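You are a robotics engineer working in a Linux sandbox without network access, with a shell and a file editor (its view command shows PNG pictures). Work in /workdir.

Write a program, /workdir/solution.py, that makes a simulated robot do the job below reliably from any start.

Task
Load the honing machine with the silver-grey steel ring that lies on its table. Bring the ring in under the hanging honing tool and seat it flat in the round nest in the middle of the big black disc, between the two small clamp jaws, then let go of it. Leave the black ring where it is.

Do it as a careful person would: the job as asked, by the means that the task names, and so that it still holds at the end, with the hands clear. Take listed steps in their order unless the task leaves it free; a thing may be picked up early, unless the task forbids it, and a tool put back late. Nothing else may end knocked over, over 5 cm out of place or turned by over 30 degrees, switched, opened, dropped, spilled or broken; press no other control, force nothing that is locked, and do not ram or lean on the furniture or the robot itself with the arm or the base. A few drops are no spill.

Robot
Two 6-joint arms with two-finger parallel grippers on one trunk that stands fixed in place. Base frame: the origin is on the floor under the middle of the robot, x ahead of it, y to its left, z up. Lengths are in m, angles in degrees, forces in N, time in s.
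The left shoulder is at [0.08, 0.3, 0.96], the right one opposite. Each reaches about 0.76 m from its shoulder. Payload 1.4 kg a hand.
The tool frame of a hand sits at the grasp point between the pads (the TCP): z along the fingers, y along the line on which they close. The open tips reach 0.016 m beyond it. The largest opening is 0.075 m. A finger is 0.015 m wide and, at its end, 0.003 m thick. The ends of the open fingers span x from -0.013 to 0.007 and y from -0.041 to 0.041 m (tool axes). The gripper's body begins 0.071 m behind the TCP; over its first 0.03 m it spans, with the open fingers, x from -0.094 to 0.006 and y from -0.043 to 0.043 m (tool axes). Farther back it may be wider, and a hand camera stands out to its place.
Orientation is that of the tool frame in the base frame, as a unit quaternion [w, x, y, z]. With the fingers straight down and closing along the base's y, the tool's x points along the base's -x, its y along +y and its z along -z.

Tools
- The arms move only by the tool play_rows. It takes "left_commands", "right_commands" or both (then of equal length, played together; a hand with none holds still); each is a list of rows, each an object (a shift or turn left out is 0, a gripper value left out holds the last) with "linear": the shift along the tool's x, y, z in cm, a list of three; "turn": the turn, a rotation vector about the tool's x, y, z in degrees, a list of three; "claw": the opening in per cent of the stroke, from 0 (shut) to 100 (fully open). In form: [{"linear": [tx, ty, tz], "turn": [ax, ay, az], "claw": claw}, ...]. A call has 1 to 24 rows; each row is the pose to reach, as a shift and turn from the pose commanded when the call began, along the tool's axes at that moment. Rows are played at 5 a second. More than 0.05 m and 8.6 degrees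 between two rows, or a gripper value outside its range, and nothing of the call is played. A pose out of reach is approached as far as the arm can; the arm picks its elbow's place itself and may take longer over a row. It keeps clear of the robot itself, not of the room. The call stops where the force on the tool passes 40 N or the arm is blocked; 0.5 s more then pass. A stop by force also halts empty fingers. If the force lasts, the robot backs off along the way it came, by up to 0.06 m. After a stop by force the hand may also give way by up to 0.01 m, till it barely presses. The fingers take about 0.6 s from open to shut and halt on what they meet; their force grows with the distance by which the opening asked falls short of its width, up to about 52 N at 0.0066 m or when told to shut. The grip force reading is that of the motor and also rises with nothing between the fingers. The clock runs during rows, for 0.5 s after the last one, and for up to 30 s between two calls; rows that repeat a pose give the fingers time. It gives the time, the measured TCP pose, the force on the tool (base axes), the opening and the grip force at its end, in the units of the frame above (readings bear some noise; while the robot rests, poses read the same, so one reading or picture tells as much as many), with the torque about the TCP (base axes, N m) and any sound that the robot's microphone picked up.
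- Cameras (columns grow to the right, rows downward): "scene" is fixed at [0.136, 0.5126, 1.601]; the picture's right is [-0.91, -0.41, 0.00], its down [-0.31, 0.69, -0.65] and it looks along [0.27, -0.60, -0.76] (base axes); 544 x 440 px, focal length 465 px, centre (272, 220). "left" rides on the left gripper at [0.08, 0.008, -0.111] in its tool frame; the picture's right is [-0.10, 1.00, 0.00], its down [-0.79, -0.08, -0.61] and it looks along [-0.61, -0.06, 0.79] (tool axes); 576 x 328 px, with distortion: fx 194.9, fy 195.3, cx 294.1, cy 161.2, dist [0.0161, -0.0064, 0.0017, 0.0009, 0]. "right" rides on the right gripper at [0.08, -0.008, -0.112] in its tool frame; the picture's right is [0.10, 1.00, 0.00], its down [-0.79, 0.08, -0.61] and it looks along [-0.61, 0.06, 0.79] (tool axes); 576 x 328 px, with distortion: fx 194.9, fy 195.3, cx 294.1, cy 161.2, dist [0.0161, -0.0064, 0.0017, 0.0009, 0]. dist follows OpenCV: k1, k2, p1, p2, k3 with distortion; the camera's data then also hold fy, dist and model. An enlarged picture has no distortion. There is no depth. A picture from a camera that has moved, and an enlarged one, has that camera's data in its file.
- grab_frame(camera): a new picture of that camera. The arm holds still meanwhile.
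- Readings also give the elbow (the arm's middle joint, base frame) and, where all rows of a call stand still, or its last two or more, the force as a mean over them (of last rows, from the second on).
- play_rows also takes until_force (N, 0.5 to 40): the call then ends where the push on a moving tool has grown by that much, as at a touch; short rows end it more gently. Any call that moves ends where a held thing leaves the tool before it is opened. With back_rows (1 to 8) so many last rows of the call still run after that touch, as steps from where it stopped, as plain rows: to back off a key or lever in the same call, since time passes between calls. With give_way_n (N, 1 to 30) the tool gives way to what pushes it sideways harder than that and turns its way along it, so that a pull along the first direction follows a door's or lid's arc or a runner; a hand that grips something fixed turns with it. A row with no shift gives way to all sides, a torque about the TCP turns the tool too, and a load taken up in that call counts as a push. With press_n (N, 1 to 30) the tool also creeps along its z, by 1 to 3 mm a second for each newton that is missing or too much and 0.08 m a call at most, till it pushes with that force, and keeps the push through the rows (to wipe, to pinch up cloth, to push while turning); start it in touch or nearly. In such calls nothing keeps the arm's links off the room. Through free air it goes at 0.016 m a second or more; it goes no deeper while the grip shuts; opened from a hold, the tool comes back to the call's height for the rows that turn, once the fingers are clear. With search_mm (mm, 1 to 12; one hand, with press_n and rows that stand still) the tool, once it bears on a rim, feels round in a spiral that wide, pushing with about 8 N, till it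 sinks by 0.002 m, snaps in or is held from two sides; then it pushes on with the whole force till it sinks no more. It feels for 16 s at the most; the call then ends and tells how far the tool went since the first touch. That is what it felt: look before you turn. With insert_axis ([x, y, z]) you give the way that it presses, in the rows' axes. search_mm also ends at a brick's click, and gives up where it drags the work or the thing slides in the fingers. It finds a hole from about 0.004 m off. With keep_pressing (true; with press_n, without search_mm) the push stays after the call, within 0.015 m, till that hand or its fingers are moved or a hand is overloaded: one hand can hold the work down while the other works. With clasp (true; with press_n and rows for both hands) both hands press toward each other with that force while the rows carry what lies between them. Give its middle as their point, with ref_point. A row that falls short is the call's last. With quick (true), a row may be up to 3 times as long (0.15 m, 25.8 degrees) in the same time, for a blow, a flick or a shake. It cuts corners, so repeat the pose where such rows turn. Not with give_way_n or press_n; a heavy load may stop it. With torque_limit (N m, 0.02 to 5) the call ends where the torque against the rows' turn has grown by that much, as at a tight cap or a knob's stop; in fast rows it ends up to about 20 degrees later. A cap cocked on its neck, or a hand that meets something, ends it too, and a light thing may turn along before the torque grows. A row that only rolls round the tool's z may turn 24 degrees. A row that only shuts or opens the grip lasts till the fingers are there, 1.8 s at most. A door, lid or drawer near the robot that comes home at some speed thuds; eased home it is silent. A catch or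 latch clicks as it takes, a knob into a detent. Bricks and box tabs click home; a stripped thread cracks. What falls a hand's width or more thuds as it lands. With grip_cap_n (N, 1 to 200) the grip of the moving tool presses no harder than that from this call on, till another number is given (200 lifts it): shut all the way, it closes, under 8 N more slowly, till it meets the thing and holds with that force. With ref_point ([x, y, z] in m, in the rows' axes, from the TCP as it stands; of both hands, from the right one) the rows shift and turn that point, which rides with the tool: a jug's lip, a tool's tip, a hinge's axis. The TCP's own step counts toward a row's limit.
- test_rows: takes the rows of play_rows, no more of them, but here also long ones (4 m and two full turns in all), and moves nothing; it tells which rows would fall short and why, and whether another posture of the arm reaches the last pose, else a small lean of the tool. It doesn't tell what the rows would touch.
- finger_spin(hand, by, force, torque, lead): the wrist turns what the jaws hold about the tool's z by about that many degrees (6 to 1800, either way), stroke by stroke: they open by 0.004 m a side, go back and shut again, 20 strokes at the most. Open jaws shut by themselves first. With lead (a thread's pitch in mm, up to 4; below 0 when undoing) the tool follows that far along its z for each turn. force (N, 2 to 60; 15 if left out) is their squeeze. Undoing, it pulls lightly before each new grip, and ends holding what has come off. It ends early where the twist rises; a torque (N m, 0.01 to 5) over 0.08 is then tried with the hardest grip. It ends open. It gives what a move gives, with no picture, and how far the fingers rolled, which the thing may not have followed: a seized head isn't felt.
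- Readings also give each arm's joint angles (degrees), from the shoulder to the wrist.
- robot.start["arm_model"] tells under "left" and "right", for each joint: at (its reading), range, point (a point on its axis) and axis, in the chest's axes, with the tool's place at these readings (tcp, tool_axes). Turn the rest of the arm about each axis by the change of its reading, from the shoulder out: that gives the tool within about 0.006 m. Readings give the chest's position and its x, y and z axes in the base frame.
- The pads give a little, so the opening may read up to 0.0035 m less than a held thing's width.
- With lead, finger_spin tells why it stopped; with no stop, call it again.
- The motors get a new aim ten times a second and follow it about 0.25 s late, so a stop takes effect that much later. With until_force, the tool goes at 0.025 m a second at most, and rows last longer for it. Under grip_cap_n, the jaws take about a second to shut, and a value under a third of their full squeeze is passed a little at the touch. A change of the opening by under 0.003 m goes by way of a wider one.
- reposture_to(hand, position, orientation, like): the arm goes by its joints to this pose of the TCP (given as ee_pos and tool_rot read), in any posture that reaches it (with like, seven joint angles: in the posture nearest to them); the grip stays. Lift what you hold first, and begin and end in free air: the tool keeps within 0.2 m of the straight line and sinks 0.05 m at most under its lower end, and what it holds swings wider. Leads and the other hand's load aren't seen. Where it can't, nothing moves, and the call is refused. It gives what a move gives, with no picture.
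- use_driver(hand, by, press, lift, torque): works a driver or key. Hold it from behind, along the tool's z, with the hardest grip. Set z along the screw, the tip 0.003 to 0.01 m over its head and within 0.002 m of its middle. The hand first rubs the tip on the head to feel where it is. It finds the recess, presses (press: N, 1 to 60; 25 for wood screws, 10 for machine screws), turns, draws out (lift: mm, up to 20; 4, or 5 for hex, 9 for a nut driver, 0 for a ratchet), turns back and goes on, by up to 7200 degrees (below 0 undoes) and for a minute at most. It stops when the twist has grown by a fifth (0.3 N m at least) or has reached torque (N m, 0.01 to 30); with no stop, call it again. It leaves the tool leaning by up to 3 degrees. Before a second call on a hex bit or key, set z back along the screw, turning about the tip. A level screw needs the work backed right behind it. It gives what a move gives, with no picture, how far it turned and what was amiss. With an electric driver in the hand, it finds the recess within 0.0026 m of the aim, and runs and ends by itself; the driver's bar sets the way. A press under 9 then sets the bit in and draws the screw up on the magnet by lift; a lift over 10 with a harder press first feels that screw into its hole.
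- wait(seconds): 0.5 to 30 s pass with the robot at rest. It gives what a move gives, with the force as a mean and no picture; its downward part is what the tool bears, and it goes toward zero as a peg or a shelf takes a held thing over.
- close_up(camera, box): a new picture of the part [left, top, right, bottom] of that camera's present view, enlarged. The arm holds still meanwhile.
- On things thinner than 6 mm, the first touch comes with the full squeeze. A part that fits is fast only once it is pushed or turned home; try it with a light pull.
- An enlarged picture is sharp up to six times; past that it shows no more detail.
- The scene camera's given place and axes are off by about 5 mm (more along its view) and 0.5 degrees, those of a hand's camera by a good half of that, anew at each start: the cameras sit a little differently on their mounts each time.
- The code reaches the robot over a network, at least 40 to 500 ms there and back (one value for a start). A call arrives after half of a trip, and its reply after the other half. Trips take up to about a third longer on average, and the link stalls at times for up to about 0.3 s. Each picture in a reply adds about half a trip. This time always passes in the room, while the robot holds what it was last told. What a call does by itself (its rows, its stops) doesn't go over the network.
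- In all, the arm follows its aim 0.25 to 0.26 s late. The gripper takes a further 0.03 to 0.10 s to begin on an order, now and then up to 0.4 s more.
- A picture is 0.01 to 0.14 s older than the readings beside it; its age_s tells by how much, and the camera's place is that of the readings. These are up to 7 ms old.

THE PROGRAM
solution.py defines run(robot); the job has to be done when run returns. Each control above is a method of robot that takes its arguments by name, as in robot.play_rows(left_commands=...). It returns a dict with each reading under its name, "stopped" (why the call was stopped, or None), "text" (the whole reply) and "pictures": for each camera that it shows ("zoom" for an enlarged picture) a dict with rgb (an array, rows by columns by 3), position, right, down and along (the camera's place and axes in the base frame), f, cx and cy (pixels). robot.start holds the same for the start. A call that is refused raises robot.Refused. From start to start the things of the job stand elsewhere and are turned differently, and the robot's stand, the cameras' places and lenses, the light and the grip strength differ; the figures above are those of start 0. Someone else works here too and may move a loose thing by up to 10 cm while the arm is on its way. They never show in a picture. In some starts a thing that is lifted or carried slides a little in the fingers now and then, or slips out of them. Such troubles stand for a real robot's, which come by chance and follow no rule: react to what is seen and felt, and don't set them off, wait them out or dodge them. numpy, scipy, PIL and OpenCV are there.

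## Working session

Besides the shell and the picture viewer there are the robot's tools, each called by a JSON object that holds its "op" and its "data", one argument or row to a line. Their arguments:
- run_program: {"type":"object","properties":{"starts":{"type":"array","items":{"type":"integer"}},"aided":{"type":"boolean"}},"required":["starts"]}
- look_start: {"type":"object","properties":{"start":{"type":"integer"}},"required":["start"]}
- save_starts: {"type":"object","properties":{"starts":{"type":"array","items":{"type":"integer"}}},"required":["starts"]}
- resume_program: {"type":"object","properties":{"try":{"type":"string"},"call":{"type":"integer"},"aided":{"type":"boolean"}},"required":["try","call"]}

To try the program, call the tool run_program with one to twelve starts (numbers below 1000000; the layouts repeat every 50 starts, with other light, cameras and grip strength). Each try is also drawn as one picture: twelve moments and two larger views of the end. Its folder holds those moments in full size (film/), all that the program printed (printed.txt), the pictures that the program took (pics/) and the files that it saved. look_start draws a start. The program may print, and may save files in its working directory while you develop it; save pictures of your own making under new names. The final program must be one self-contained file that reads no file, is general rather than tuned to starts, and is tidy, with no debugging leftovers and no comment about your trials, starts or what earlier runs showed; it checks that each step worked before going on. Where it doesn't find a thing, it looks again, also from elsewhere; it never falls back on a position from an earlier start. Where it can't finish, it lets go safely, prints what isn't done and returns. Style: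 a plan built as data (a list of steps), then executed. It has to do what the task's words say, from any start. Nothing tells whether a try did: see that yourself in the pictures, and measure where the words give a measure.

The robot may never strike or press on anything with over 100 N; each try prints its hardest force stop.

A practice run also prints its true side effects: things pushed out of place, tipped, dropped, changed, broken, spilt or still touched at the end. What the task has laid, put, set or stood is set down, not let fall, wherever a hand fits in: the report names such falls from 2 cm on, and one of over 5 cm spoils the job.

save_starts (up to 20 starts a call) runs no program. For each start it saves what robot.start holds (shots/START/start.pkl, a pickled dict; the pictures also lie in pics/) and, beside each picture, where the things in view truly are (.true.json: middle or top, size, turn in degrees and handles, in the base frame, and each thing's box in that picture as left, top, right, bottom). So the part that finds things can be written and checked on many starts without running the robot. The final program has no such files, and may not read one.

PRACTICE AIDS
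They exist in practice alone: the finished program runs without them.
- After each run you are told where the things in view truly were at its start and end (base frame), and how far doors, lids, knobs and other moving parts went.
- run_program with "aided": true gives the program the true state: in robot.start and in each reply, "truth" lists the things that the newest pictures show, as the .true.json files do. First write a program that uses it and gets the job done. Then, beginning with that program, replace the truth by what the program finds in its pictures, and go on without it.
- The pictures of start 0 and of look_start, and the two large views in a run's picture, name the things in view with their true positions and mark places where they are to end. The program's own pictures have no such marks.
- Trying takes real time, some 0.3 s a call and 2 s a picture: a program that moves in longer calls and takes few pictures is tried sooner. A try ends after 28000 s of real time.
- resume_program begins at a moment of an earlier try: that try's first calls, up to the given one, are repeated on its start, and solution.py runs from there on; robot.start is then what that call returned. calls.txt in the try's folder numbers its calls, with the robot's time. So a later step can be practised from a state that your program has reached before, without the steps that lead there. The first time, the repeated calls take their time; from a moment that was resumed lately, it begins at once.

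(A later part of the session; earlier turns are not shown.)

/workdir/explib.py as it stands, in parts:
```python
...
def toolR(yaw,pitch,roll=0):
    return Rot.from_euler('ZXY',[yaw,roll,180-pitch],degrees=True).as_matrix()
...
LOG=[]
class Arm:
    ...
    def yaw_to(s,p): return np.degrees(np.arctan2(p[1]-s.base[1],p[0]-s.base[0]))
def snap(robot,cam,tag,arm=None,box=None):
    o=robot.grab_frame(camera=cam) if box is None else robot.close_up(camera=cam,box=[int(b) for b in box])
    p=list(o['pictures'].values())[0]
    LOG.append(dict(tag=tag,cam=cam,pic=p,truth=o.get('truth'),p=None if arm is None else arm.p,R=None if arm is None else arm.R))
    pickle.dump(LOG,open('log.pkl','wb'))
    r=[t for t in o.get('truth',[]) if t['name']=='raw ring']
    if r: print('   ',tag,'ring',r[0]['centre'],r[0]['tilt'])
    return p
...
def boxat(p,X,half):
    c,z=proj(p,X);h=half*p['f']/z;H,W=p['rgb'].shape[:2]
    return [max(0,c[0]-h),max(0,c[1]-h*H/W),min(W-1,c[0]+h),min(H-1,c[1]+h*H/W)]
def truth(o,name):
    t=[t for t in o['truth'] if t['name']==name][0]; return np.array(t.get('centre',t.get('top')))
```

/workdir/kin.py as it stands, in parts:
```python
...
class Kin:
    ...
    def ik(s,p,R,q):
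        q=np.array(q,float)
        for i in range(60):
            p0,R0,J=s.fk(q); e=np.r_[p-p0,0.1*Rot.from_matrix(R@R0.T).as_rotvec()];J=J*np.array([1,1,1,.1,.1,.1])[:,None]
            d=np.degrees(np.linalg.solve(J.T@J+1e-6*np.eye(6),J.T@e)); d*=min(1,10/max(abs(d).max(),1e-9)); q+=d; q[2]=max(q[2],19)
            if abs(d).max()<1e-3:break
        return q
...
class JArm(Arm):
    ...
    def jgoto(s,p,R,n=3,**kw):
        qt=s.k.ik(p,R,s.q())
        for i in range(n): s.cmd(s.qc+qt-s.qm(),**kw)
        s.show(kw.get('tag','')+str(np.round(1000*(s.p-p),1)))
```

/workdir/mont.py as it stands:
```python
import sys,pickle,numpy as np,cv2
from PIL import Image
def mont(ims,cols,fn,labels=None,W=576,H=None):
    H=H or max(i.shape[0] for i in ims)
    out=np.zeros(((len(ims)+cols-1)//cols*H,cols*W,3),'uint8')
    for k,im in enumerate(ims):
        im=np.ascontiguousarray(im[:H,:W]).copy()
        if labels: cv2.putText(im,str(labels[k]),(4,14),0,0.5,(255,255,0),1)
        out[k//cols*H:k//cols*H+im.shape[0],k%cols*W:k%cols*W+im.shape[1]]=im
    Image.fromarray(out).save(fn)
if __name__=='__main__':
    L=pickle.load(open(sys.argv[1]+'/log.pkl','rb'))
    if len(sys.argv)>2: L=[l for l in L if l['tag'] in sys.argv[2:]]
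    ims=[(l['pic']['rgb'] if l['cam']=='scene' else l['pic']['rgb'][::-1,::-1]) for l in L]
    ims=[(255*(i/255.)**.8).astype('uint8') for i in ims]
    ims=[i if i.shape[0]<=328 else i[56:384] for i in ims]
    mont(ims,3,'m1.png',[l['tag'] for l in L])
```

```bash
cd /workdir; cat explib.py kin.py > xl.py; python3 -c "
from xl import *
np.set_printoptions(precision=2,suppress=True,linewidth=200)
for st in (16,0):
  s,side,D=pickle.load(open(f'runs/007_start{st}/data.pkl','rb'))
  k=Kin(s,side)
  for d in D:
    if st==0 and d['tag'].startswith('load'): continue
    qm=k.ik(d['p'],d['R'],d['q'])
    print(d['tag'][:8].ljust(8),qm,'off',d['qc']-qm,'rd',d['q']-qm,round(d['F'][2],1), (1000*(np.array(d['ring']['centre'])-d['p'])).round() if d['load'] and st==16 else '')
"; python3 mont.py runs/007_start0
```

```text
start    [ 0.28 26.75 93.27 59.86 89.55 -0.29] off [ 0.02 -0.   -0.06  0.1   0.06 -0.01] rd [ 0.02 -0.05 -0.07  0.14  0.05 -0.01] -0.3 
up       [  0.52  -3.08 110.87  42.78  90.26   0.46] off [ 0.04 -0.42  0.58 -0.69  0.08  0.  ] rd [-0.02 -0.02  0.03  0.02 -0.06 -0.06] 0.2 
pre      [36.84 23.51 95.7  -3.06 89.95  0.35] off [ 0.01  0.93 -0.86 -0.75  0.13 -0.35] rd [ 0.06 -0.01  0.2  -0.14  0.05  0.05] -0.4 
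pre      [36.89 24.79 94.82 -3.9  90.17  0.18] off [-0.08  1.   -1.42  0.03 -0.03 -0.52] rd [ 0.01  0.01 -0.02 -0.1   0.03  0.02] -0.3 
pre      [36.79 25.09 93.88 -3.73 89.96 -0.05] off [-0.05  0.78 -1.04  0.63  0.01 -0.47] rd [ 0.01  0.01  0.02  0.03 -0.06 -0.05] -0.9 
free     [36.96 25.11 93.45 -3.66 90.59  0.36] off [ 0.08  0.45 -0.31 -0.24  0.18 -0.08] rd [-0.06 -0.11  0.15 -0.04 -0.09 -0.06] -0.4 
free     [37.26 25.1  93.52 -4.38 91.47  1.08] off [ 0.08  0.16 -0.08 -0.32  0.1   0.  ] rd [ 0.04 -0.1   0.08 -0.02 -0.07 -0.08] -0.1 
free     [37.49 24.97 93.65 -4.57 92.2   1.83] off [ 0.14 -0.01  0.09 -0.93  0.17  0.05] rd [ 0.01  0.03 -0.15  0.07 -0.   -0.03] 0.3 
free     [37.57 25.02 93.61 -5.35 92.49  2.23] off [ 0.37 -0.35  0.43 -0.95  0.68  0.45] rd [ 0.03 -0.02 -0.11  0.15  0.11 -0.03] 0.0 
free     [38.06 25.   93.68 -6.26 93.76  3.13] off [ 0.17 -0.63  0.66 -0.84  0.21  0.36] rd [ 0.04  0.    0.02 -0.04 -0.06 -0.03] 0.6 
free     [38.34 24.95 94.07 -7.4  94.44  4.03] off [ 0.19 -0.88  0.57 -0.5   0.33  0.25] rd [-0.04 -0.05 -0.07  0.1  -0.14 -0.03] 0.2 
free     [38.16 24.92 94.08 -7.19 94.08  3.57] off [ 0.07 -0.55  0.26  0.1  -0.11 -0.09] rd [-0.06 -0.02  0.02 -0.11 -0.08  0.03] 1.1 
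free     [38.11 24.99 94.08 -6.17 93.51  3.  ] off [-0.17 -0.32 -0.04 -0.13 -0.34 -0.32] rd [-0.01 -0.09  0.02  0.07 -0.11 -0.  ] -1.7 
free     [37.9  25.01 93.98 -6.01 92.62  2.13] off [-0.27 -0.04 -0.24  0.51 -0.25 -0.25] rd [-0.   -0.01  0.02  0.01  0.08 -0.03] -1.2 
free     [37.56 25.01 93.87 -5.24 92.18  1.52] off [-0.22  0.25 -0.43  0.54 -0.61 -0.44] rd [-0.06 -0.01  0.03  0.04 -0.08 -0.02] -0.5 
free     [37.3  25.08 93.84 -4.78 91.34  0.77] off [-0.26  0.49 -0.7   0.88 -0.57 -0.49] rd [ 0.   -0.08  0.06 -0.02 -0.04 -0.07] -0.7 
free     [36.81 25.18 93.41 -3.4  90.11 -0.12] off [-0.08  0.69 -0.57  0.3  -0.13 -0.4 ] rd [-0.01  0.02 -0.01  0.1  -0.01  0.02] -2.0 
free     [36.8  25.3  93.37 -3.07 89.9  -0.9 ] off [-0.36  0.87 -0.83  0.77 -0.73 -0.41] rd [ 0.    0.    0.03  0.07 -0.1   0.  ] -0.3 
free     [36.28 25.73 92.94 -1.81 88.55 -1.91] off [-0.14  0.73 -0.7   0.31 -0.18 -0.21] rd [ 0.02 -0.03  0.16 -0.19  0.05  0.01] -1.7 
free     [35.81 26.02 92.75 -1.37 87.46 -2.49] off [ 0.03  0.74 -0.81  0.67  0.11 -0.43] rd [-0.01 -0.02  0.05 -0.03  0.04 -0.01] -0.8 
free     [35.98 26.01 92.62 -1.28 87.87 -2.26] off [ 0.16  0.46 -0.38 -0.22  0.5   0.15] rd [ 0.02 -0.01  0.08 -0.02 -0.07 -0.04] -0.4 
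free     [36.13 25.94 92.81 -2.13 88.49 -1.51] off [ 0.31  0.22 -0.27 -0.17  0.69  0.19] rd [-0.03 -0.04 -0.11  0.23 -0.09  0.01] -0.9 
free     [36.43 25.98 92.79 -2.74 89.45 -0.78] off [ 0.31 -0.11  0.05 -0.36  0.52  0.26] rd [-0.03 -0.08  0.11 -0.06  0.05 -0.02] 1.3 
freewait [36.43 25.96 92.81 -2.75 89.46 -0.78] off [ 0.3  -0.1   0.03 -0.35  0.51  0.26] rd [ 0.07 -0.06  0.09 -0.05  0.04 -0.02] 0.4 
freewait [36.43 25.97 92.83 -2.77 89.46 -0.78] off [ 0.3  -0.1   0.01 -0.33  0.51  0.26] rd [ 0.07 -0.07  0.07 -0.03  0.04 -0.02] 0.9 
freewait [36.45 25.96 92.83 -2.77 89.47 -0.77] off [ 0.28 -0.1   0.01 -0.33  0.5   0.25] rd [ 0.05 -0.06  0.07 -0.03  0.03 -0.03] 0.0 
pre2     [ 36.84  30.28 102.47 -17.89  90.    -0.24] off [0.25 0.31 0.13 0.27 0.5  0.49] rd [-0.04 -0.08  0.03  0.09 -0.    0.04] 2.1 
pre2     [ 36.95  30.56 102.77 -17.59  90.31   0.14] off [ 0.12  0.44 -0.04  0.56  0.19  0.35] rd [-0.05 -0.06  0.03 -0.01 -0.01 -0.04] 2.5 
pre2     [ 36.82  30.83 102.77 -16.91  90.18   0.14] off [ 0.11  0.3  -0.21  0.18  0.01  0.22] rd [-0.02 -0.03  0.03  0.11 -0.08 -0.04] 0.0 
at       [ 37.    33.86 103.97 -21.84  90.26   0.14] off [-0.08  0.62  0.68 -1.02 -0.24  0.08] rd [ 0.   -0.06  0.13 -0.06 -0.06 -0.04] 2.1 
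at       [ 36.89  34.11 104.95 -22.9   90.29   0.18] off [-0.15  0.69  0.6  -1.17 -0.53 -0.1 ] rd [ 0.01 -0.01  0.05 -0.1  -0.09 -0.08] 2.3 
at       [ 36.81  34.22 105.17 -23.76  89.92   0.07] off [-0.14  0.65  0.29 -0.45 -0.45 -0.17] rd [-0.01 -0.02  0.03  0.06 -0.12 -0.07] 1.6 
lift     [36.83 29.34 98.8  -4.48 89.93 -0.17] off [-0.1  -2.61 -1.33 -3.42  0.09  0.15] rd [-0.03 -0.04  0.    0.08 -0.03  0.07] -7.1 [  7.  -3. -19.]
lift     [36.74 25.96 97.33 -5.78 90.2  -0.03] off [-0.04 -2.39 -1.56 -4.91 -0.11  0.18] rd [-0.04 -0.06 -0.03  0.08 -0.1   0.03] -5.9 [  7.  -5. -19.]
lift     [36.75 25.9  97.37 -7.48 90.01  0.13] off [ 0.02 -2.12 -1.85 -4.7  -0.11  0.05] rd [ 0.05 -0.   -0.07  0.08 -0.01 -0.03] -5.6 [  8.  -5. -19.]
lift     [36.77 25.94 97.3  -7.43 89.97  0.05] off [ 0.07 -1.89 -2.06 -4.54 -0.08  0.  ] rd [ 0.03 -0.04  0.    0.03  0.13  0.05] -5.7 [  8.  -4. -18.]
load     [37.05 25.94 97.15 -7.66 90.66  0.66] off [ 0.09 -2.18 -1.61 -5.1   0.03  0.19] rd [ 0.05 -0.04  0.05 -0.04  0.04  0.04] -5.3 [  8.  -6. -18.]
load     [37.23 25.86 97.13 -8.57 91.03  0.96] off [ 0.2  -2.4  -1.29 -4.99  0.47  0.69] rd [ 0.07 -0.06  0.07 -0.03  0.07  0.04] -5.1 [  9.  -6. -18.]
load     [37.65 25.72 97.06 -9.17 92.07  2.11] off [ 0.09 -2.56 -0.92 -5.2   0.23  0.34] rd [-0.05 -0.02  0.14 -0.13  0.03  0.09] -4.2 [  9.  -5. -18.]
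load     [ 37.91  25.18  97.46 -10.06  92.84   2.89] off [ 0.13 -2.33 -1.03 -5.1   0.25  0.36] rd [-0.01  0.02 -0.06  0.06  0.16  0.01] -3.5 [  9.  -5. -19.]
load     [ 38.19  24.98  97.7  -10.94  93.37   3.51] off [ 0.14 -2.42 -0.96 -5.02  0.52  0.54] rd [ 0.01 -0.08  0.    0.04  0.03 -0.01] -4.0 [  9.  -6. -18.]
load     [ 38.39  24.8   97.75 -11.21  94.06   4.55] off [ 0.25 -2.54 -0.71 -5.55  0.63  0.3 ] rd [ 0.01  0.    0.05  0.01 -0.06 -0.05] -3.3 [ 10.  -6. -18.]
load     [ 38.34  24.82  98.02 -11.58  93.99   4.42] off [-0.   -2.26 -1.28 -4.38 -0.09 -0.36] rd [-0.04 -0.02 -0.02  0.08  0.01 -0.02] -3.1 [  9.  -6. -17.]
load     [ 38.09  24.87  97.89 -10.99  92.99   3.52] off [-0.05 -2.01 -1.45 -4.17  0.1  -0.27] rd [ 0.01 -0.07  0.11 -0.01  0.11 -0.02] -4.5 [  8.  -7. -18.]
load     [ 37.91  24.83  98.01 -10.44  92.56   2.78] off [-0.17 -1.68 -1.87 -3.92 -0.27 -0.32] rd [-0.01 -0.03 -0.01  0.14  0.04  0.02] -4.5 [  8.  -8. -18.]
load     [37.46 24.89 97.7  -9.79 91.57  1.77] off [-0.03 -1.43 -1.87 -3.77 -0.08 -0.12] rd [ 0.04 -0.09  0.1  -0.01  0.03  0.03] -5.5 [  7.  -7. -18.]
load     [37.25 24.92 96.73 -8.19 90.75  1.1 ] off [-0.11 -1.16 -1.19 -4.57 -0.06 -0.25] rd [-0.05 -0.02  0.07 -0.11 -0.05 -0.  ] -4.7 [  7.  -8. -17.]
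load     [37.06 25.03 96.7  -7.84 90.16  0.39] off [-0.22 -0.98 -1.46 -4.13 -0.27 -0.34] rd [ 0.04 -0.13  0.1  -0.06  0.04  0.11] -5.2 [  7.  -8. -17.]
load     [36.74 25.21 96.54 -7.38 89.55 -0.44] off [-0.2  -0.86 -1.6  -3.78 -0.45 -0.31] rd [-0.04 -0.01 -0.04  0.18 -0.05 -0.06] -6.3 [  6.  -8. -17.]
load     [36.57 25.56 96.46 -6.65 88.89 -1.26] off [-0.34 -0.91 -1.82 -3.72 -0.6  -0.29] rd [-0.07 -0.06  0.04  0.15 -0.09 -0.04] -3.6 [  6.  -8. -18.]
load     [36.21 25.8  95.99 -5.68 87.87 -2.14] off [-0.28 -0.85 -1.66 -3.89 -0.38 -0.2 ] rd [-0.01 -0.    0.01 -0.02  0.03  0.04] -4.8 [  7.  -7. -18.]
load     [36.36 25.73 96.14 -5.92 88.36 -2.05] off [-0.12 -1.08 -1.5  -4.44 -0.07  0.5 ] rd [-0.06 -0.03 -0.14  0.22 -0.06  0.05] -4.4 [  7.  -7. -18.]
load     [36.47 25.72 96.11 -6.3  88.94 -1.22] off [ 0.07 -1.37 -1.17 -4.86  0.16  0.48] rd [ 0.03 -0.02 -0.11  0.2  -0.04 -0.08] -3.1 [  8.  -6. -18.]
load     [36.63 25.78 95.95 -6.78 89.63 -0.34] off [ 0.2  -1.72 -0.71 -5.18  0.26  0.4 ] rd [-0.03 -0.08  0.05 -0.02 -0.03 -0.06] -3.3 [  9.  -5. -18.]
loadwait [36.58 25.76 95.94 -6.76 89.43 -0.4 ] off [ 0.26 -1.71 -0.7  -5.2   0.46  0.45] rd [ 0.02 -0.06  0.06 -0.04  0.07 -0.  ] -3.1 [  9.  -5. -18.]
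loadwait [36.59 25.75 95.98 -6.79 89.44 -0.39] off [ 0.25 -1.7  -0.74 -5.17  0.45  0.45] rd [ 0.01 -0.05  0.02 -0.01  0.06 -0.01] -3.5 [  9.  -5. -18.]
loadwait [36.6  25.77 95.96 -6.79 89.45 -0.39] off [ 0.24 -1.71 -0.72 -5.18  0.44  0.44] rd [ 0.   -0.07  0.04 -0.01  0.05 -0.01] -3.6 [  9.  -5. -18.]
start    [-0.28 26.64 93.29 59.96 89.66 -0.27] off [ 0.01  0.02 -0.02  0.02  0.03 -0.04] rd [-0.02  0.06  0.01  0.04  0.04 -0.03] -1.2 
up       [ -0.28  -2.93 110.87  42.52  89.84  -0.35] off [ 0.12 -0.65  0.57 -0.36  0.12  0.17] rd [-0.02  0.03 -0.07  0.08  0.06  0.05] 1.8 
pre      [ 26.58 -14.63 137.61  -7.08  89.64   0.08] off [ 0.36 -0.49  0.39 -0.24  0.48  0.09] rd [ 0.02 -0.07 -0.01  0.08  0.06  0.02] 0.3 
pre      [ 26.61 -14.6  137.56  -7.06  89.67   0.09] off [ 0.58 -0.37  0.27 -0.13  0.82  0.  ] rd [-0.01 -0.1   0.04  0.06  0.03  0.01] 1.1 
pre      [ 26.85 -14.66 137.63  -6.94  90.05   0.09] off [ 0.54 -0.19  0.08 -0.15  0.77 -0.09] rd [ 0.05 -0.04 -0.03  0.04  0.05  0.01] 0.0 
free     [ 27.5  -14.73 137.69  -7.53  91.5    0.59] off [ 0.19 -0.42  0.32 -0.36  0.12  0.21] rd [-0.   -0.07  0.01  0.03 -0.1   0.01] 1.2 
free     [ 27.49 -14.99 137.8   -7.86  91.77   1.29] off [ 0.51 -0.46  0.51 -0.83  0.65  0.31] rd [ 0.01 -0.01  0.   -0.04  0.03  0.01] 0.3 
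free     [ 28.11 -15.34 138.24  -9.01  92.9    1.97] off [ 0.19 -0.41  0.37 -0.48  0.32  0.44] rd [-0.01 -0.06 -0.04  0.11  0.    0.03] 2.1 
free     [ 28.45 -15.66 138.67 -10.06  93.9    2.74] off [ 0.14 -0.39  0.24 -0.23  0.12  0.47] rd [ 0.05 -0.04  0.03 -0.04 -0.   -0.04] 1.0 
free     [ 28.54 -15.89 138.92 -10.77  94.44   3.75] off [ 0.36 -0.46  0.29 -0.32  0.38  0.25] rd [ 0.06 -0.01 -0.12  0.07  0.06 -0.05] 0.5 
free     [ 28.75 -16.15 139.19 -11.48  95.     4.44] off [ 0.45 -0.49  0.32 -0.41  0.62  0.36] rd [-0.05 -0.05 -0.09  0.08  0.   -0.04] 0.7 
free     [ 28.61 -16.12 139.17 -11.43  94.47   4.26] off [ 0.29 -0.23  0.04  0.34  0.35 -0.26] rd [-0.01  0.02 -0.07  0.03  0.03  0.04] 1.1 
free     [ 28.66 -16.16 139.21 -10.79  94.5    3.71] off [-0.07  0.11 -0.3   0.5  -0.48 -0.5 ] rd [-0.06  0.06 -0.11  0.09 -0.1  -0.11] 0.5 
free     [ 28.42 -16.12 139.11 -10.02  93.35   2.8 ] off [-0.12  0.37 -0.5   0.53 -0.13 -0.39] rd [-0.02  0.02 -0.01  0.02  0.05  0.  ] -1.2 
free     [ 28.02 -15.86 138.94  -9.11  92.43   1.79] off [-0.03  0.41 -0.62  0.42 -0.01 -0.19] rd [-0.02  0.06 -0.14  0.11 -0.03  0.01] -1.5 
free     [ 27.96 -15.34 138.49  -8.18  92.14   1.4 ] off [-0.27  0.19 -0.48  0.29 -0.53 -0.59] rd [ 0.04 -0.06  0.01 -0.02 -0.04 -0.1 ] -1.7 
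free     [ 27.5  -15.21 138.47  -7.95  90.89   0.25] off [-0.11  0.36 -0.76  0.86 -0.07 -0.25] rd [ 0.1  -0.09  0.03  0.05  0.11  0.05] -1.3 
free     [ 27.55 -14.92 137.94  -6.55  90.61  -0.44] off [-0.45  0.37 -0.53  0.26 -0.59 -0.35] rd [ 0.05 -0.08 -0.04  0.05  0.09  0.04] -2.5 
free     [ 26.94 -14.5  137.6   -5.83  89.56  -1.25] off [-0.14  0.25 -0.49  0.34 -0.34 -0.35] rd [ 0.06  0.   -0.    0.03  0.04 -0.05] -0.9 
free     [ 26.7  -14.47 137.62  -5.52  88.75  -2.2 ] off [-0.2   0.52 -0.81  0.83 -0.33 -0.19] rd [ 0.    0.07 -0.12  0.12  0.05  0.  ] -0.1 
free     [ 26.77 -14.39 137.42  -5.31  88.88  -1.79] off [ 0.03  0.14 -0.31 -0.18  0.34  0.2 ] rd [-0.07 -0.01 -0.02 -0.09 -0.08 -0.01] -1.1 
free     [ 26.93 -14.43 137.51  -6.01  89.52  -1.14] off [ 0.17 -0.12 -0.1  -0.28  0.5   0.34] rd [-0.03  0.03 -0.11  0.11 -0.12  0.04] 0.5 
free     [ 27.28 -14.39 137.43  -6.51  90.81  -0.28] off [ 0.12 -0.46  0.28 -0.58  0.01  0.28] rd [ 0.02 -0.11 -0.03  0.01 -0.01 -0.02] 1.1 
freewait [ 27.29 -14.41 137.44  -6.51  90.82  -0.27] off [ 0.11 -0.44  0.27 -0.58  0.    0.28] rd [ 0.01 -0.09  0.06  0.01 -0.12 -0.03] 1.0 
freewait [ 27.31 -14.4  137.44  -6.51  90.84  -0.27] off [ 0.09 -0.45  0.27 -0.58 -0.02  0.27] rd [-0.01 -0.1   0.06  0.01 -0.14 -0.03] -0.4 
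freewait [ 27.31 -14.4  137.44  -6.51  90.84  -0.27] off [ 0.09 -0.45  0.27 -0.58 -0.02  0.27] rd [-0.01 -0.1   0.06  0.01 -0.14 -0.03] -0.1 
pre2     [ 27.09  -5.77 147.96 -27.08  90.24  -0.2 ] off [-0.19  0.43  0.45 -0.74 -0.26  0.47] rd [ 0.01 -0.03  0.04 -0.02  0.16  0.  ] 2.4 
pre2     [ 26.67  -4.74 148.46 -28.04  89.66   0.39] off [-0.04  0.28  0.12  0.06  0.08  0.08] rd [ 0.03 -0.06 -0.06  0.14  0.14  0.01] 1.8 
pre2     [ 26.75  -4.77 148.42 -27.92  89.86   0.21] off [ 0.03  0.17 -0.17  0.74  0.22 -0.13] rd [ 0.05 -0.03 -0.02  0.02  0.04 -0.01] 1.2 
at       [ 26.81   1.2  150.81 -35.57  89.98   0.16] off [ 0.04  0.64  0.41 -0.75  0.25 -0.29] rd [-0.01 -0.   -0.11  0.07  0.02 -0.06] 1.5 
at       [ 26.94   1.71 151.29 -36.66  90.14   0.03] off [-0.08  0.6   0.52 -1.14  0.12 -0.32] rd [-0.04 -0.01  0.01  0.06 -0.14 -0.03] 2.5 
at       [ 26.76   1.88 151.76 -37.96  89.89  -0.22] off [-0.01  0.39  0.16 -0.24  0.23 -0.09] rd [ 0.04  0.02 -0.06 -0.04  0.11  0.02] 2.9 
lift     [ 26.87 -11.77 141.71 -13.4   90.2   -0.18] off [-0.05 -0.34 -0.7   0.81  0.05  0.09] rd [ 0.03 -0.03 -0.01  0.2   0.   -0.02] -2.0 
lift     [ 26.7  -12.42 140.96 -12.28  90.04  -0.15] off [ 0.07 -0.41 -0.78  0.72  0.01  0.24] rd [-0.   -0.08  0.04 -0.02  0.06  0.05] -2.1 
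lift     [ 26.86 -12.46 140.76 -12.23  90.1   -0.06] off [ 0.03 -0.44 -0.67  0.56 -0.08  0.3 ] rd [ 0.04 -0.04 -0.06  0.13  0.    0.06] -2.5 
lift     [ 26.86 -12.51 140.64 -11.9   90.09  -0.02] off [-0.01 -0.43 -0.43  0.09 -0.17  0.32] rd [0.04 0.01 0.06 0.   0.01 0.02] -2.7 
```

```bash
cd /workdir; cat > e3.py <<'EOF'
def run(robot):
    s=robot.start; sc=s['pictures']['scene']
    n=truth(s,'honing nest'); r=truth(s,'raw ring')
    side='left' if n[1]>0 else 'right'
    a=JArm(robot,side); a.show=lambda t:None
    import builtins
    snap(robot,side,'tips',a,[200,90,390,198])
    snap(robot,'scene','snest',a,boxat(sc,n,0.1))
    snap(robot,'scene','sstrip',a,boxat(sc,n+[-0.2,-0.03,-0.02],0.2))
    a.jgoto(a.p+[0,0,0.09],toolR(0,30),n=1,tag='up')
    c=n+[-0.25,0,0.09]; c[1]=n[1]+(0.03 if side=='left' else -0.08)
    a.jgoto(c,toolR(a.yaw_to(c)*0.4,38),n=1)
    p=snap(robot,side,'survey',a)
    r=truth(LOG[-1],'raw ring')
    snap(robot,side,'surveyr',a,boxat(p,r,0.08));snap(robot,side,'surveyn',a,boxat(p,n,0.12))
    yaw=a.yaw_to(r)*0.7; u=np.array([np.cos(np.radians(yaw)),np.sin(np.radians(yaw)),0])
    R=toolR(yaw,65)
    g=r+[0,0,0.017]-0.010*u
    a.jgoto(g+[0,0,0.055]-0.02*u,R,n=2)
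    p=snap(robot,side,'pre',a); snap(robot,side,'prez',a,boxat(p,r,0.07))
    a.jgoto(g+[0,0,0.03],R,n=2)
    p=snap(robot,side,'pre2',a); snap(robot,side,'pre2z',a,boxat(p,r+[0,0,.01],0.075))
    yaw=a.yaw_to(n); u=np.array([np.cos(np.radians(yaw)),np.sin(np.radians(yaw)),0]); R=toolR(yaw,65)
    a.jgoto(a.p+[0,0,0.04],a.R,n=1)
    a.jgoto(n-0.07*u+[0,0,0.065],R,n=2)
    p=snap(robot,side,'before',a); snap(robot,side,'beforez',a,boxat(p,n+[0,0,.01],0.1))
EOF
sed -i "s/    if r: print('   ',tag,'ring'.*/    return p/" explib.py; cat explib.py kin.py e3.py > solution.py
```

```text
(no output)
```

{"op": "run_program", "data": {
  "starts": [0,3,5,10,15,27],
  "aided": true
}}

```text
start 0: the program ran to its end; ended at 17 s after 21 calls; force stops 0; side effects: none; picture: runs/008_start0/film.png
truly, at the start (base frame, m): raw ring middle [0.416, -0.12, 0.871], turned -159.0 degrees; honing nest top [0.63, -0.03, 0.89], turned -90.0 degrees; master ring middle [0.46, 0.12, 0.871], turned -90.0 degrees; clamp jaw middle [0.63, -0.099, 0.909], slid to -0.0 (shut 0.0, open 0.022); clamp jaw middle [0.63, 0.039, 0.909], slid to -0.0 (shut 0.0, open 0.022)
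truly, at the end (base frame, m): raw ring middle [0.416, -0.12, 0.871], turned -159.0 degrees; honing nest top [0.63, -0.03, 0.89], turned -90.0 degrees; clamp jaw middle [0.63, -0.099, 0.909], slid to -0.0 (shut 0.0, open 0.022); clamp jaw middle [0.63, 0.039, 0.909], slid to -0.0 (shut 0.0, open 0.022); master ring middle [0.46, 0.12, 0.871], turned -90.0 degrees; honing mandrel middle [0.63, -0.03, 1.196], turned to 0.0 degrees (shut 0.0, open 360.0)
truly, parts that move: clamp jaw slides from 0 (shut) to 22 (open) mm: -0 at the start, -0 to -0 on the way, -0 at the end; honing mandrel turns from 0 (shut) to 360 (open) degrees: 0 at the start, 0 to 0 on the way, 0 at the end

start 3: the program ran to its end; ended at 20 s after 21 calls; force stops 0; side effects: none; picture: runs/008_start3/film.png
truly, at the start (base frame, m): raw ring middle [0.485, -0.117, 0.871], turned 38.0 degrees; honing nest top [0.68, -0.03, 0.89], turned -90.0 degrees; master ring middle [0.488, 0.087, 0.871], turned -90.0 degrees; clamp jaw middle [0.68, -0.099, 0.909], slid to -0.0 (shut 0.0, open 0.022); clamp jaw middle [0.68, 0.039, 0.909], slid to -0.0 (shut 0.0, open 0.022)
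truly, at the end (base frame, m): raw ring middle [0.485, -0.117, 0.871], turned 38.0 degrees; honing nest top [0.68, -0.03, 0.89], turned -90.0 degrees; clamp jaw middle [0.68, -0.099, 0.909], slid to -0.0 (shut 0.0, open 0.022); clamp jaw middle [0.68, 0.039, 0.909], slid to -0.0 (shut 0.0, open 0.022); master ring middle [0.488, 0.087, 0.871], turned -90.0 degrees; honing mandrel middle [0.68, -0.03, 1.196], turned to 0.0 degrees (shut 0.0, open 360.0)
truly, parts that move: clamp jaw slides from 0 (shut) to 22 (open) mm: -0 at the start, -0 to -0 on the way, -0 at the end; honing mandrel turns from 0 (shut) to 360 (open) degrees: 0 at the start, 0 to 0 on the way, 0 at the end

start 5: the program ran to its end; ended at 18 s after 21 calls; force stops 0; side effects: none; picture: runs/008_start5/film.png
truly, at the start (base frame, m): raw ring middle [0.472, -0.062, 0.871], turned 150.0 degrees; honing nest top [0.68, 0.02, 0.89], turned -90.0 degrees; master ring middle [0.479, 0.137, 0.871], turned -90.0 degrees; clamp jaw middle [0.68, 0.089, 0.909], slid to -0.0 (shut 0.0, open 0.022); clamp jaw middle [0.68, -0.049, 0.909], slid to -0.0 (shut 0.0, open 0.022)
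truly, at the end (base frame, m): raw ring middle [0.472, -0.062, 0.871], turned 150.0 degrees; honing nest top [0.68, 0.02, 0.89], turned -90.0 degrees; clamp jaw middle [0.68, 0.089, 0.909], slid to -0.0 (shut 0.0, open 0.022); clamp jaw middle [0.68, -0.049, 0.909], slid to -0.0 (shut 0.0, open 0.022); master ring middle [0.479, 0.137, 0.871], turned -90.0 degrees; honing mandrel middle [0.68, 0.02, 1.196], turned to 0.0 degrees (shut 0.0, open 360.0)
truly, parts that move: clamp jaw slides from 0 (shut) to 22 (open) mm: -0 at the start, -0 to -0 on the way, -0 at the end; honing mandrel turns from 0 (shut) to 360 (open) degrees: 0 at the start, 0 to 0 on the way, 0 at the end

start 10: the program ran to its end; ended at 21 s after 21 calls; force stops 0; side effects: none; picture: runs/008_start10/film.png
truly, at the start (base frame, m): raw ring middle [0.472, -0.057, 0.871], turned -65.0 degrees; honing nest top [0.68, 0.02, 0.89], turned -90.0 degrees; master ring middle [0.474, 0.137, 0.871], turned -90.0 degrees; clamp jaw middle [0.68, 0.089, 0.909], slid to -0.0 (shut 0.0, open 0.022); clamp jaw middle [0.68, -0.049, 0.909], slid to -0.0 (shut 0.0, open 0.022)
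truly, at the end (base frame, m): raw ring middle [0.472, -0.057, 0.871], turned -65.0 degrees; honing nest top [0.68, 0.02, 0.89], turned -90.0 degrees; clamp jaw middle [0.68, 0.089, 0.909], slid to -0.0 (shut 0.0, open 0.022); clamp jaw middle [0.68, -0.049, 0.909], slid to -0.0 (shut 0.0, open 0.022); master ring middle [0.474, 0.137, 0.871], turned -90.0 degrees; honing mandrel middle [0.68, 0.02, 1.196], turned to 0.0 degrees (shut 0.0, open 360.0)
truly, parts that move: clamp jaw slides from 0 (shut) to 22 (open) mm: -0 at the start, -0 to -0 on the way, -0 at the end; honing mandrel turns from 0 (shut) to 360 (open) degrees: 0 at the start, 0 to 0 on the way, 0 at the end

start 15: the program ran to its end; ended at 24 s after 21 calls; force stops 0; side effects: none; picture: runs/008_start15/film.png
truly, at the start (base frame, m): raw ring middle [0.5, -0.09, 0.871], turned 165.0 degrees; honing nest top [0.73, -0.03, 0.89], turned -90.0 degrees; master ring middle [0.525, 0.087, 0.871], turned -90.0 degrees; clamp jaw middle [0.73, -0.099, 0.909], slid to -0.0 (shut 0.0, open 0.022); clamp jaw middle [0.73, 0.039, 0.909], slid to -0.0 (shut 0.0, open 0.022)
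truly, at the end (base frame, m): raw ring middle [0.5, -0.09, 0.871], turned 165.0 degrees; honing nest top [0.73, -0.03, 0.89], turned -90.0 degrees; clamp jaw middle [0.73, -0.099, 0.909], slid to -0.0 (shut 0.0, open 0.022); clamp jaw middle [0.73, 0.039, 0.909], slid to -0.0 (shut 0.0, open 0.022); master ring middle [0.525, 0.087, 0.871], turned -90.0 degrees; honing mandrel middle [0.73, -0.03, 1.196], turned to 0.0 degrees (shut 0.0, open 360.0)
truly, parts that move: clamp jaw slides from 0 (shut) to 22 (open) mm: -0 at the start, -0 to -0 on the way, -0 at the end; honing mandrel turns from 0 (shut) to 360 (open) degrees: 0 at the start, 0 to 0 on the way, 0 at the end

start 27: the program ran to its end; ended at 21 s after 21 calls; force stops 0; side effects: none; picture: runs/008_start27/film.png
truly, at the start (base frame, m): raw ring middle [0.529, 0.002, 0.871], turned -147.0 degrees; honing nest top [0.73, 0.07, 0.89], turned -90.0 degrees; master ring middle [0.56, 0.229, 0.871], turned -90.0 degrees; clamp jaw middle [0.73, 0.139, 0.909], slid to -0.0 (shut 0.0, open 0.022); clamp jaw middle [0.73, 0.001, 0.909], slid to -0.0 (shut 0.0, open 0.022)
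truly, at the end (base frame, m): raw ring middle [0.529, 0.002, 0.871], turned -147.0 degrees; honing nest top [0.73, 0.07, 0.89], turned -90.0 degrees; clamp jaw middle [0.73, 0.139, 0.909], slid to -0.0 (shut 0.0, open 0.022); clamp jaw middle [0.73, 0.001, 0.909], slid to -0.0 (shut 0.0, open 0.022); master ring middle [0.56, 0.229, 0.871], turned -90.0 degrees; honing mandrel middle [0.73, 0.07, 1.196], turned to 0.0 degrees (shut 0.0, open 360.0)
truly, parts that move: clamp jaw slides from 0 (shut) to 22 (open) mm: -0 at the start, -0 to -0 on the way, -0 at the end; honing mandrel turns from 0 (shut) to 360 (open) degrees: 0 at the start, 0 to 0 on the way, 0 at the end
```

```bash
cd /workdir; python3 -c "
from mont import *
ims=[];lab=[]
for s in (0,3,5,10,15,27):
    L=pickle.load(open(f'runs/008_start{s}/log.pkl','rb'))
    for l in L:
        if l['tag'] in ('tips','survey','pre2z'):
            ims.append(l['pic']['rgb'][::-1,::-1]);lab.append(f'{s} '+l['tag'])
mont(ims,3,'m1.png',lab)
"
```

```text
(no output)
```

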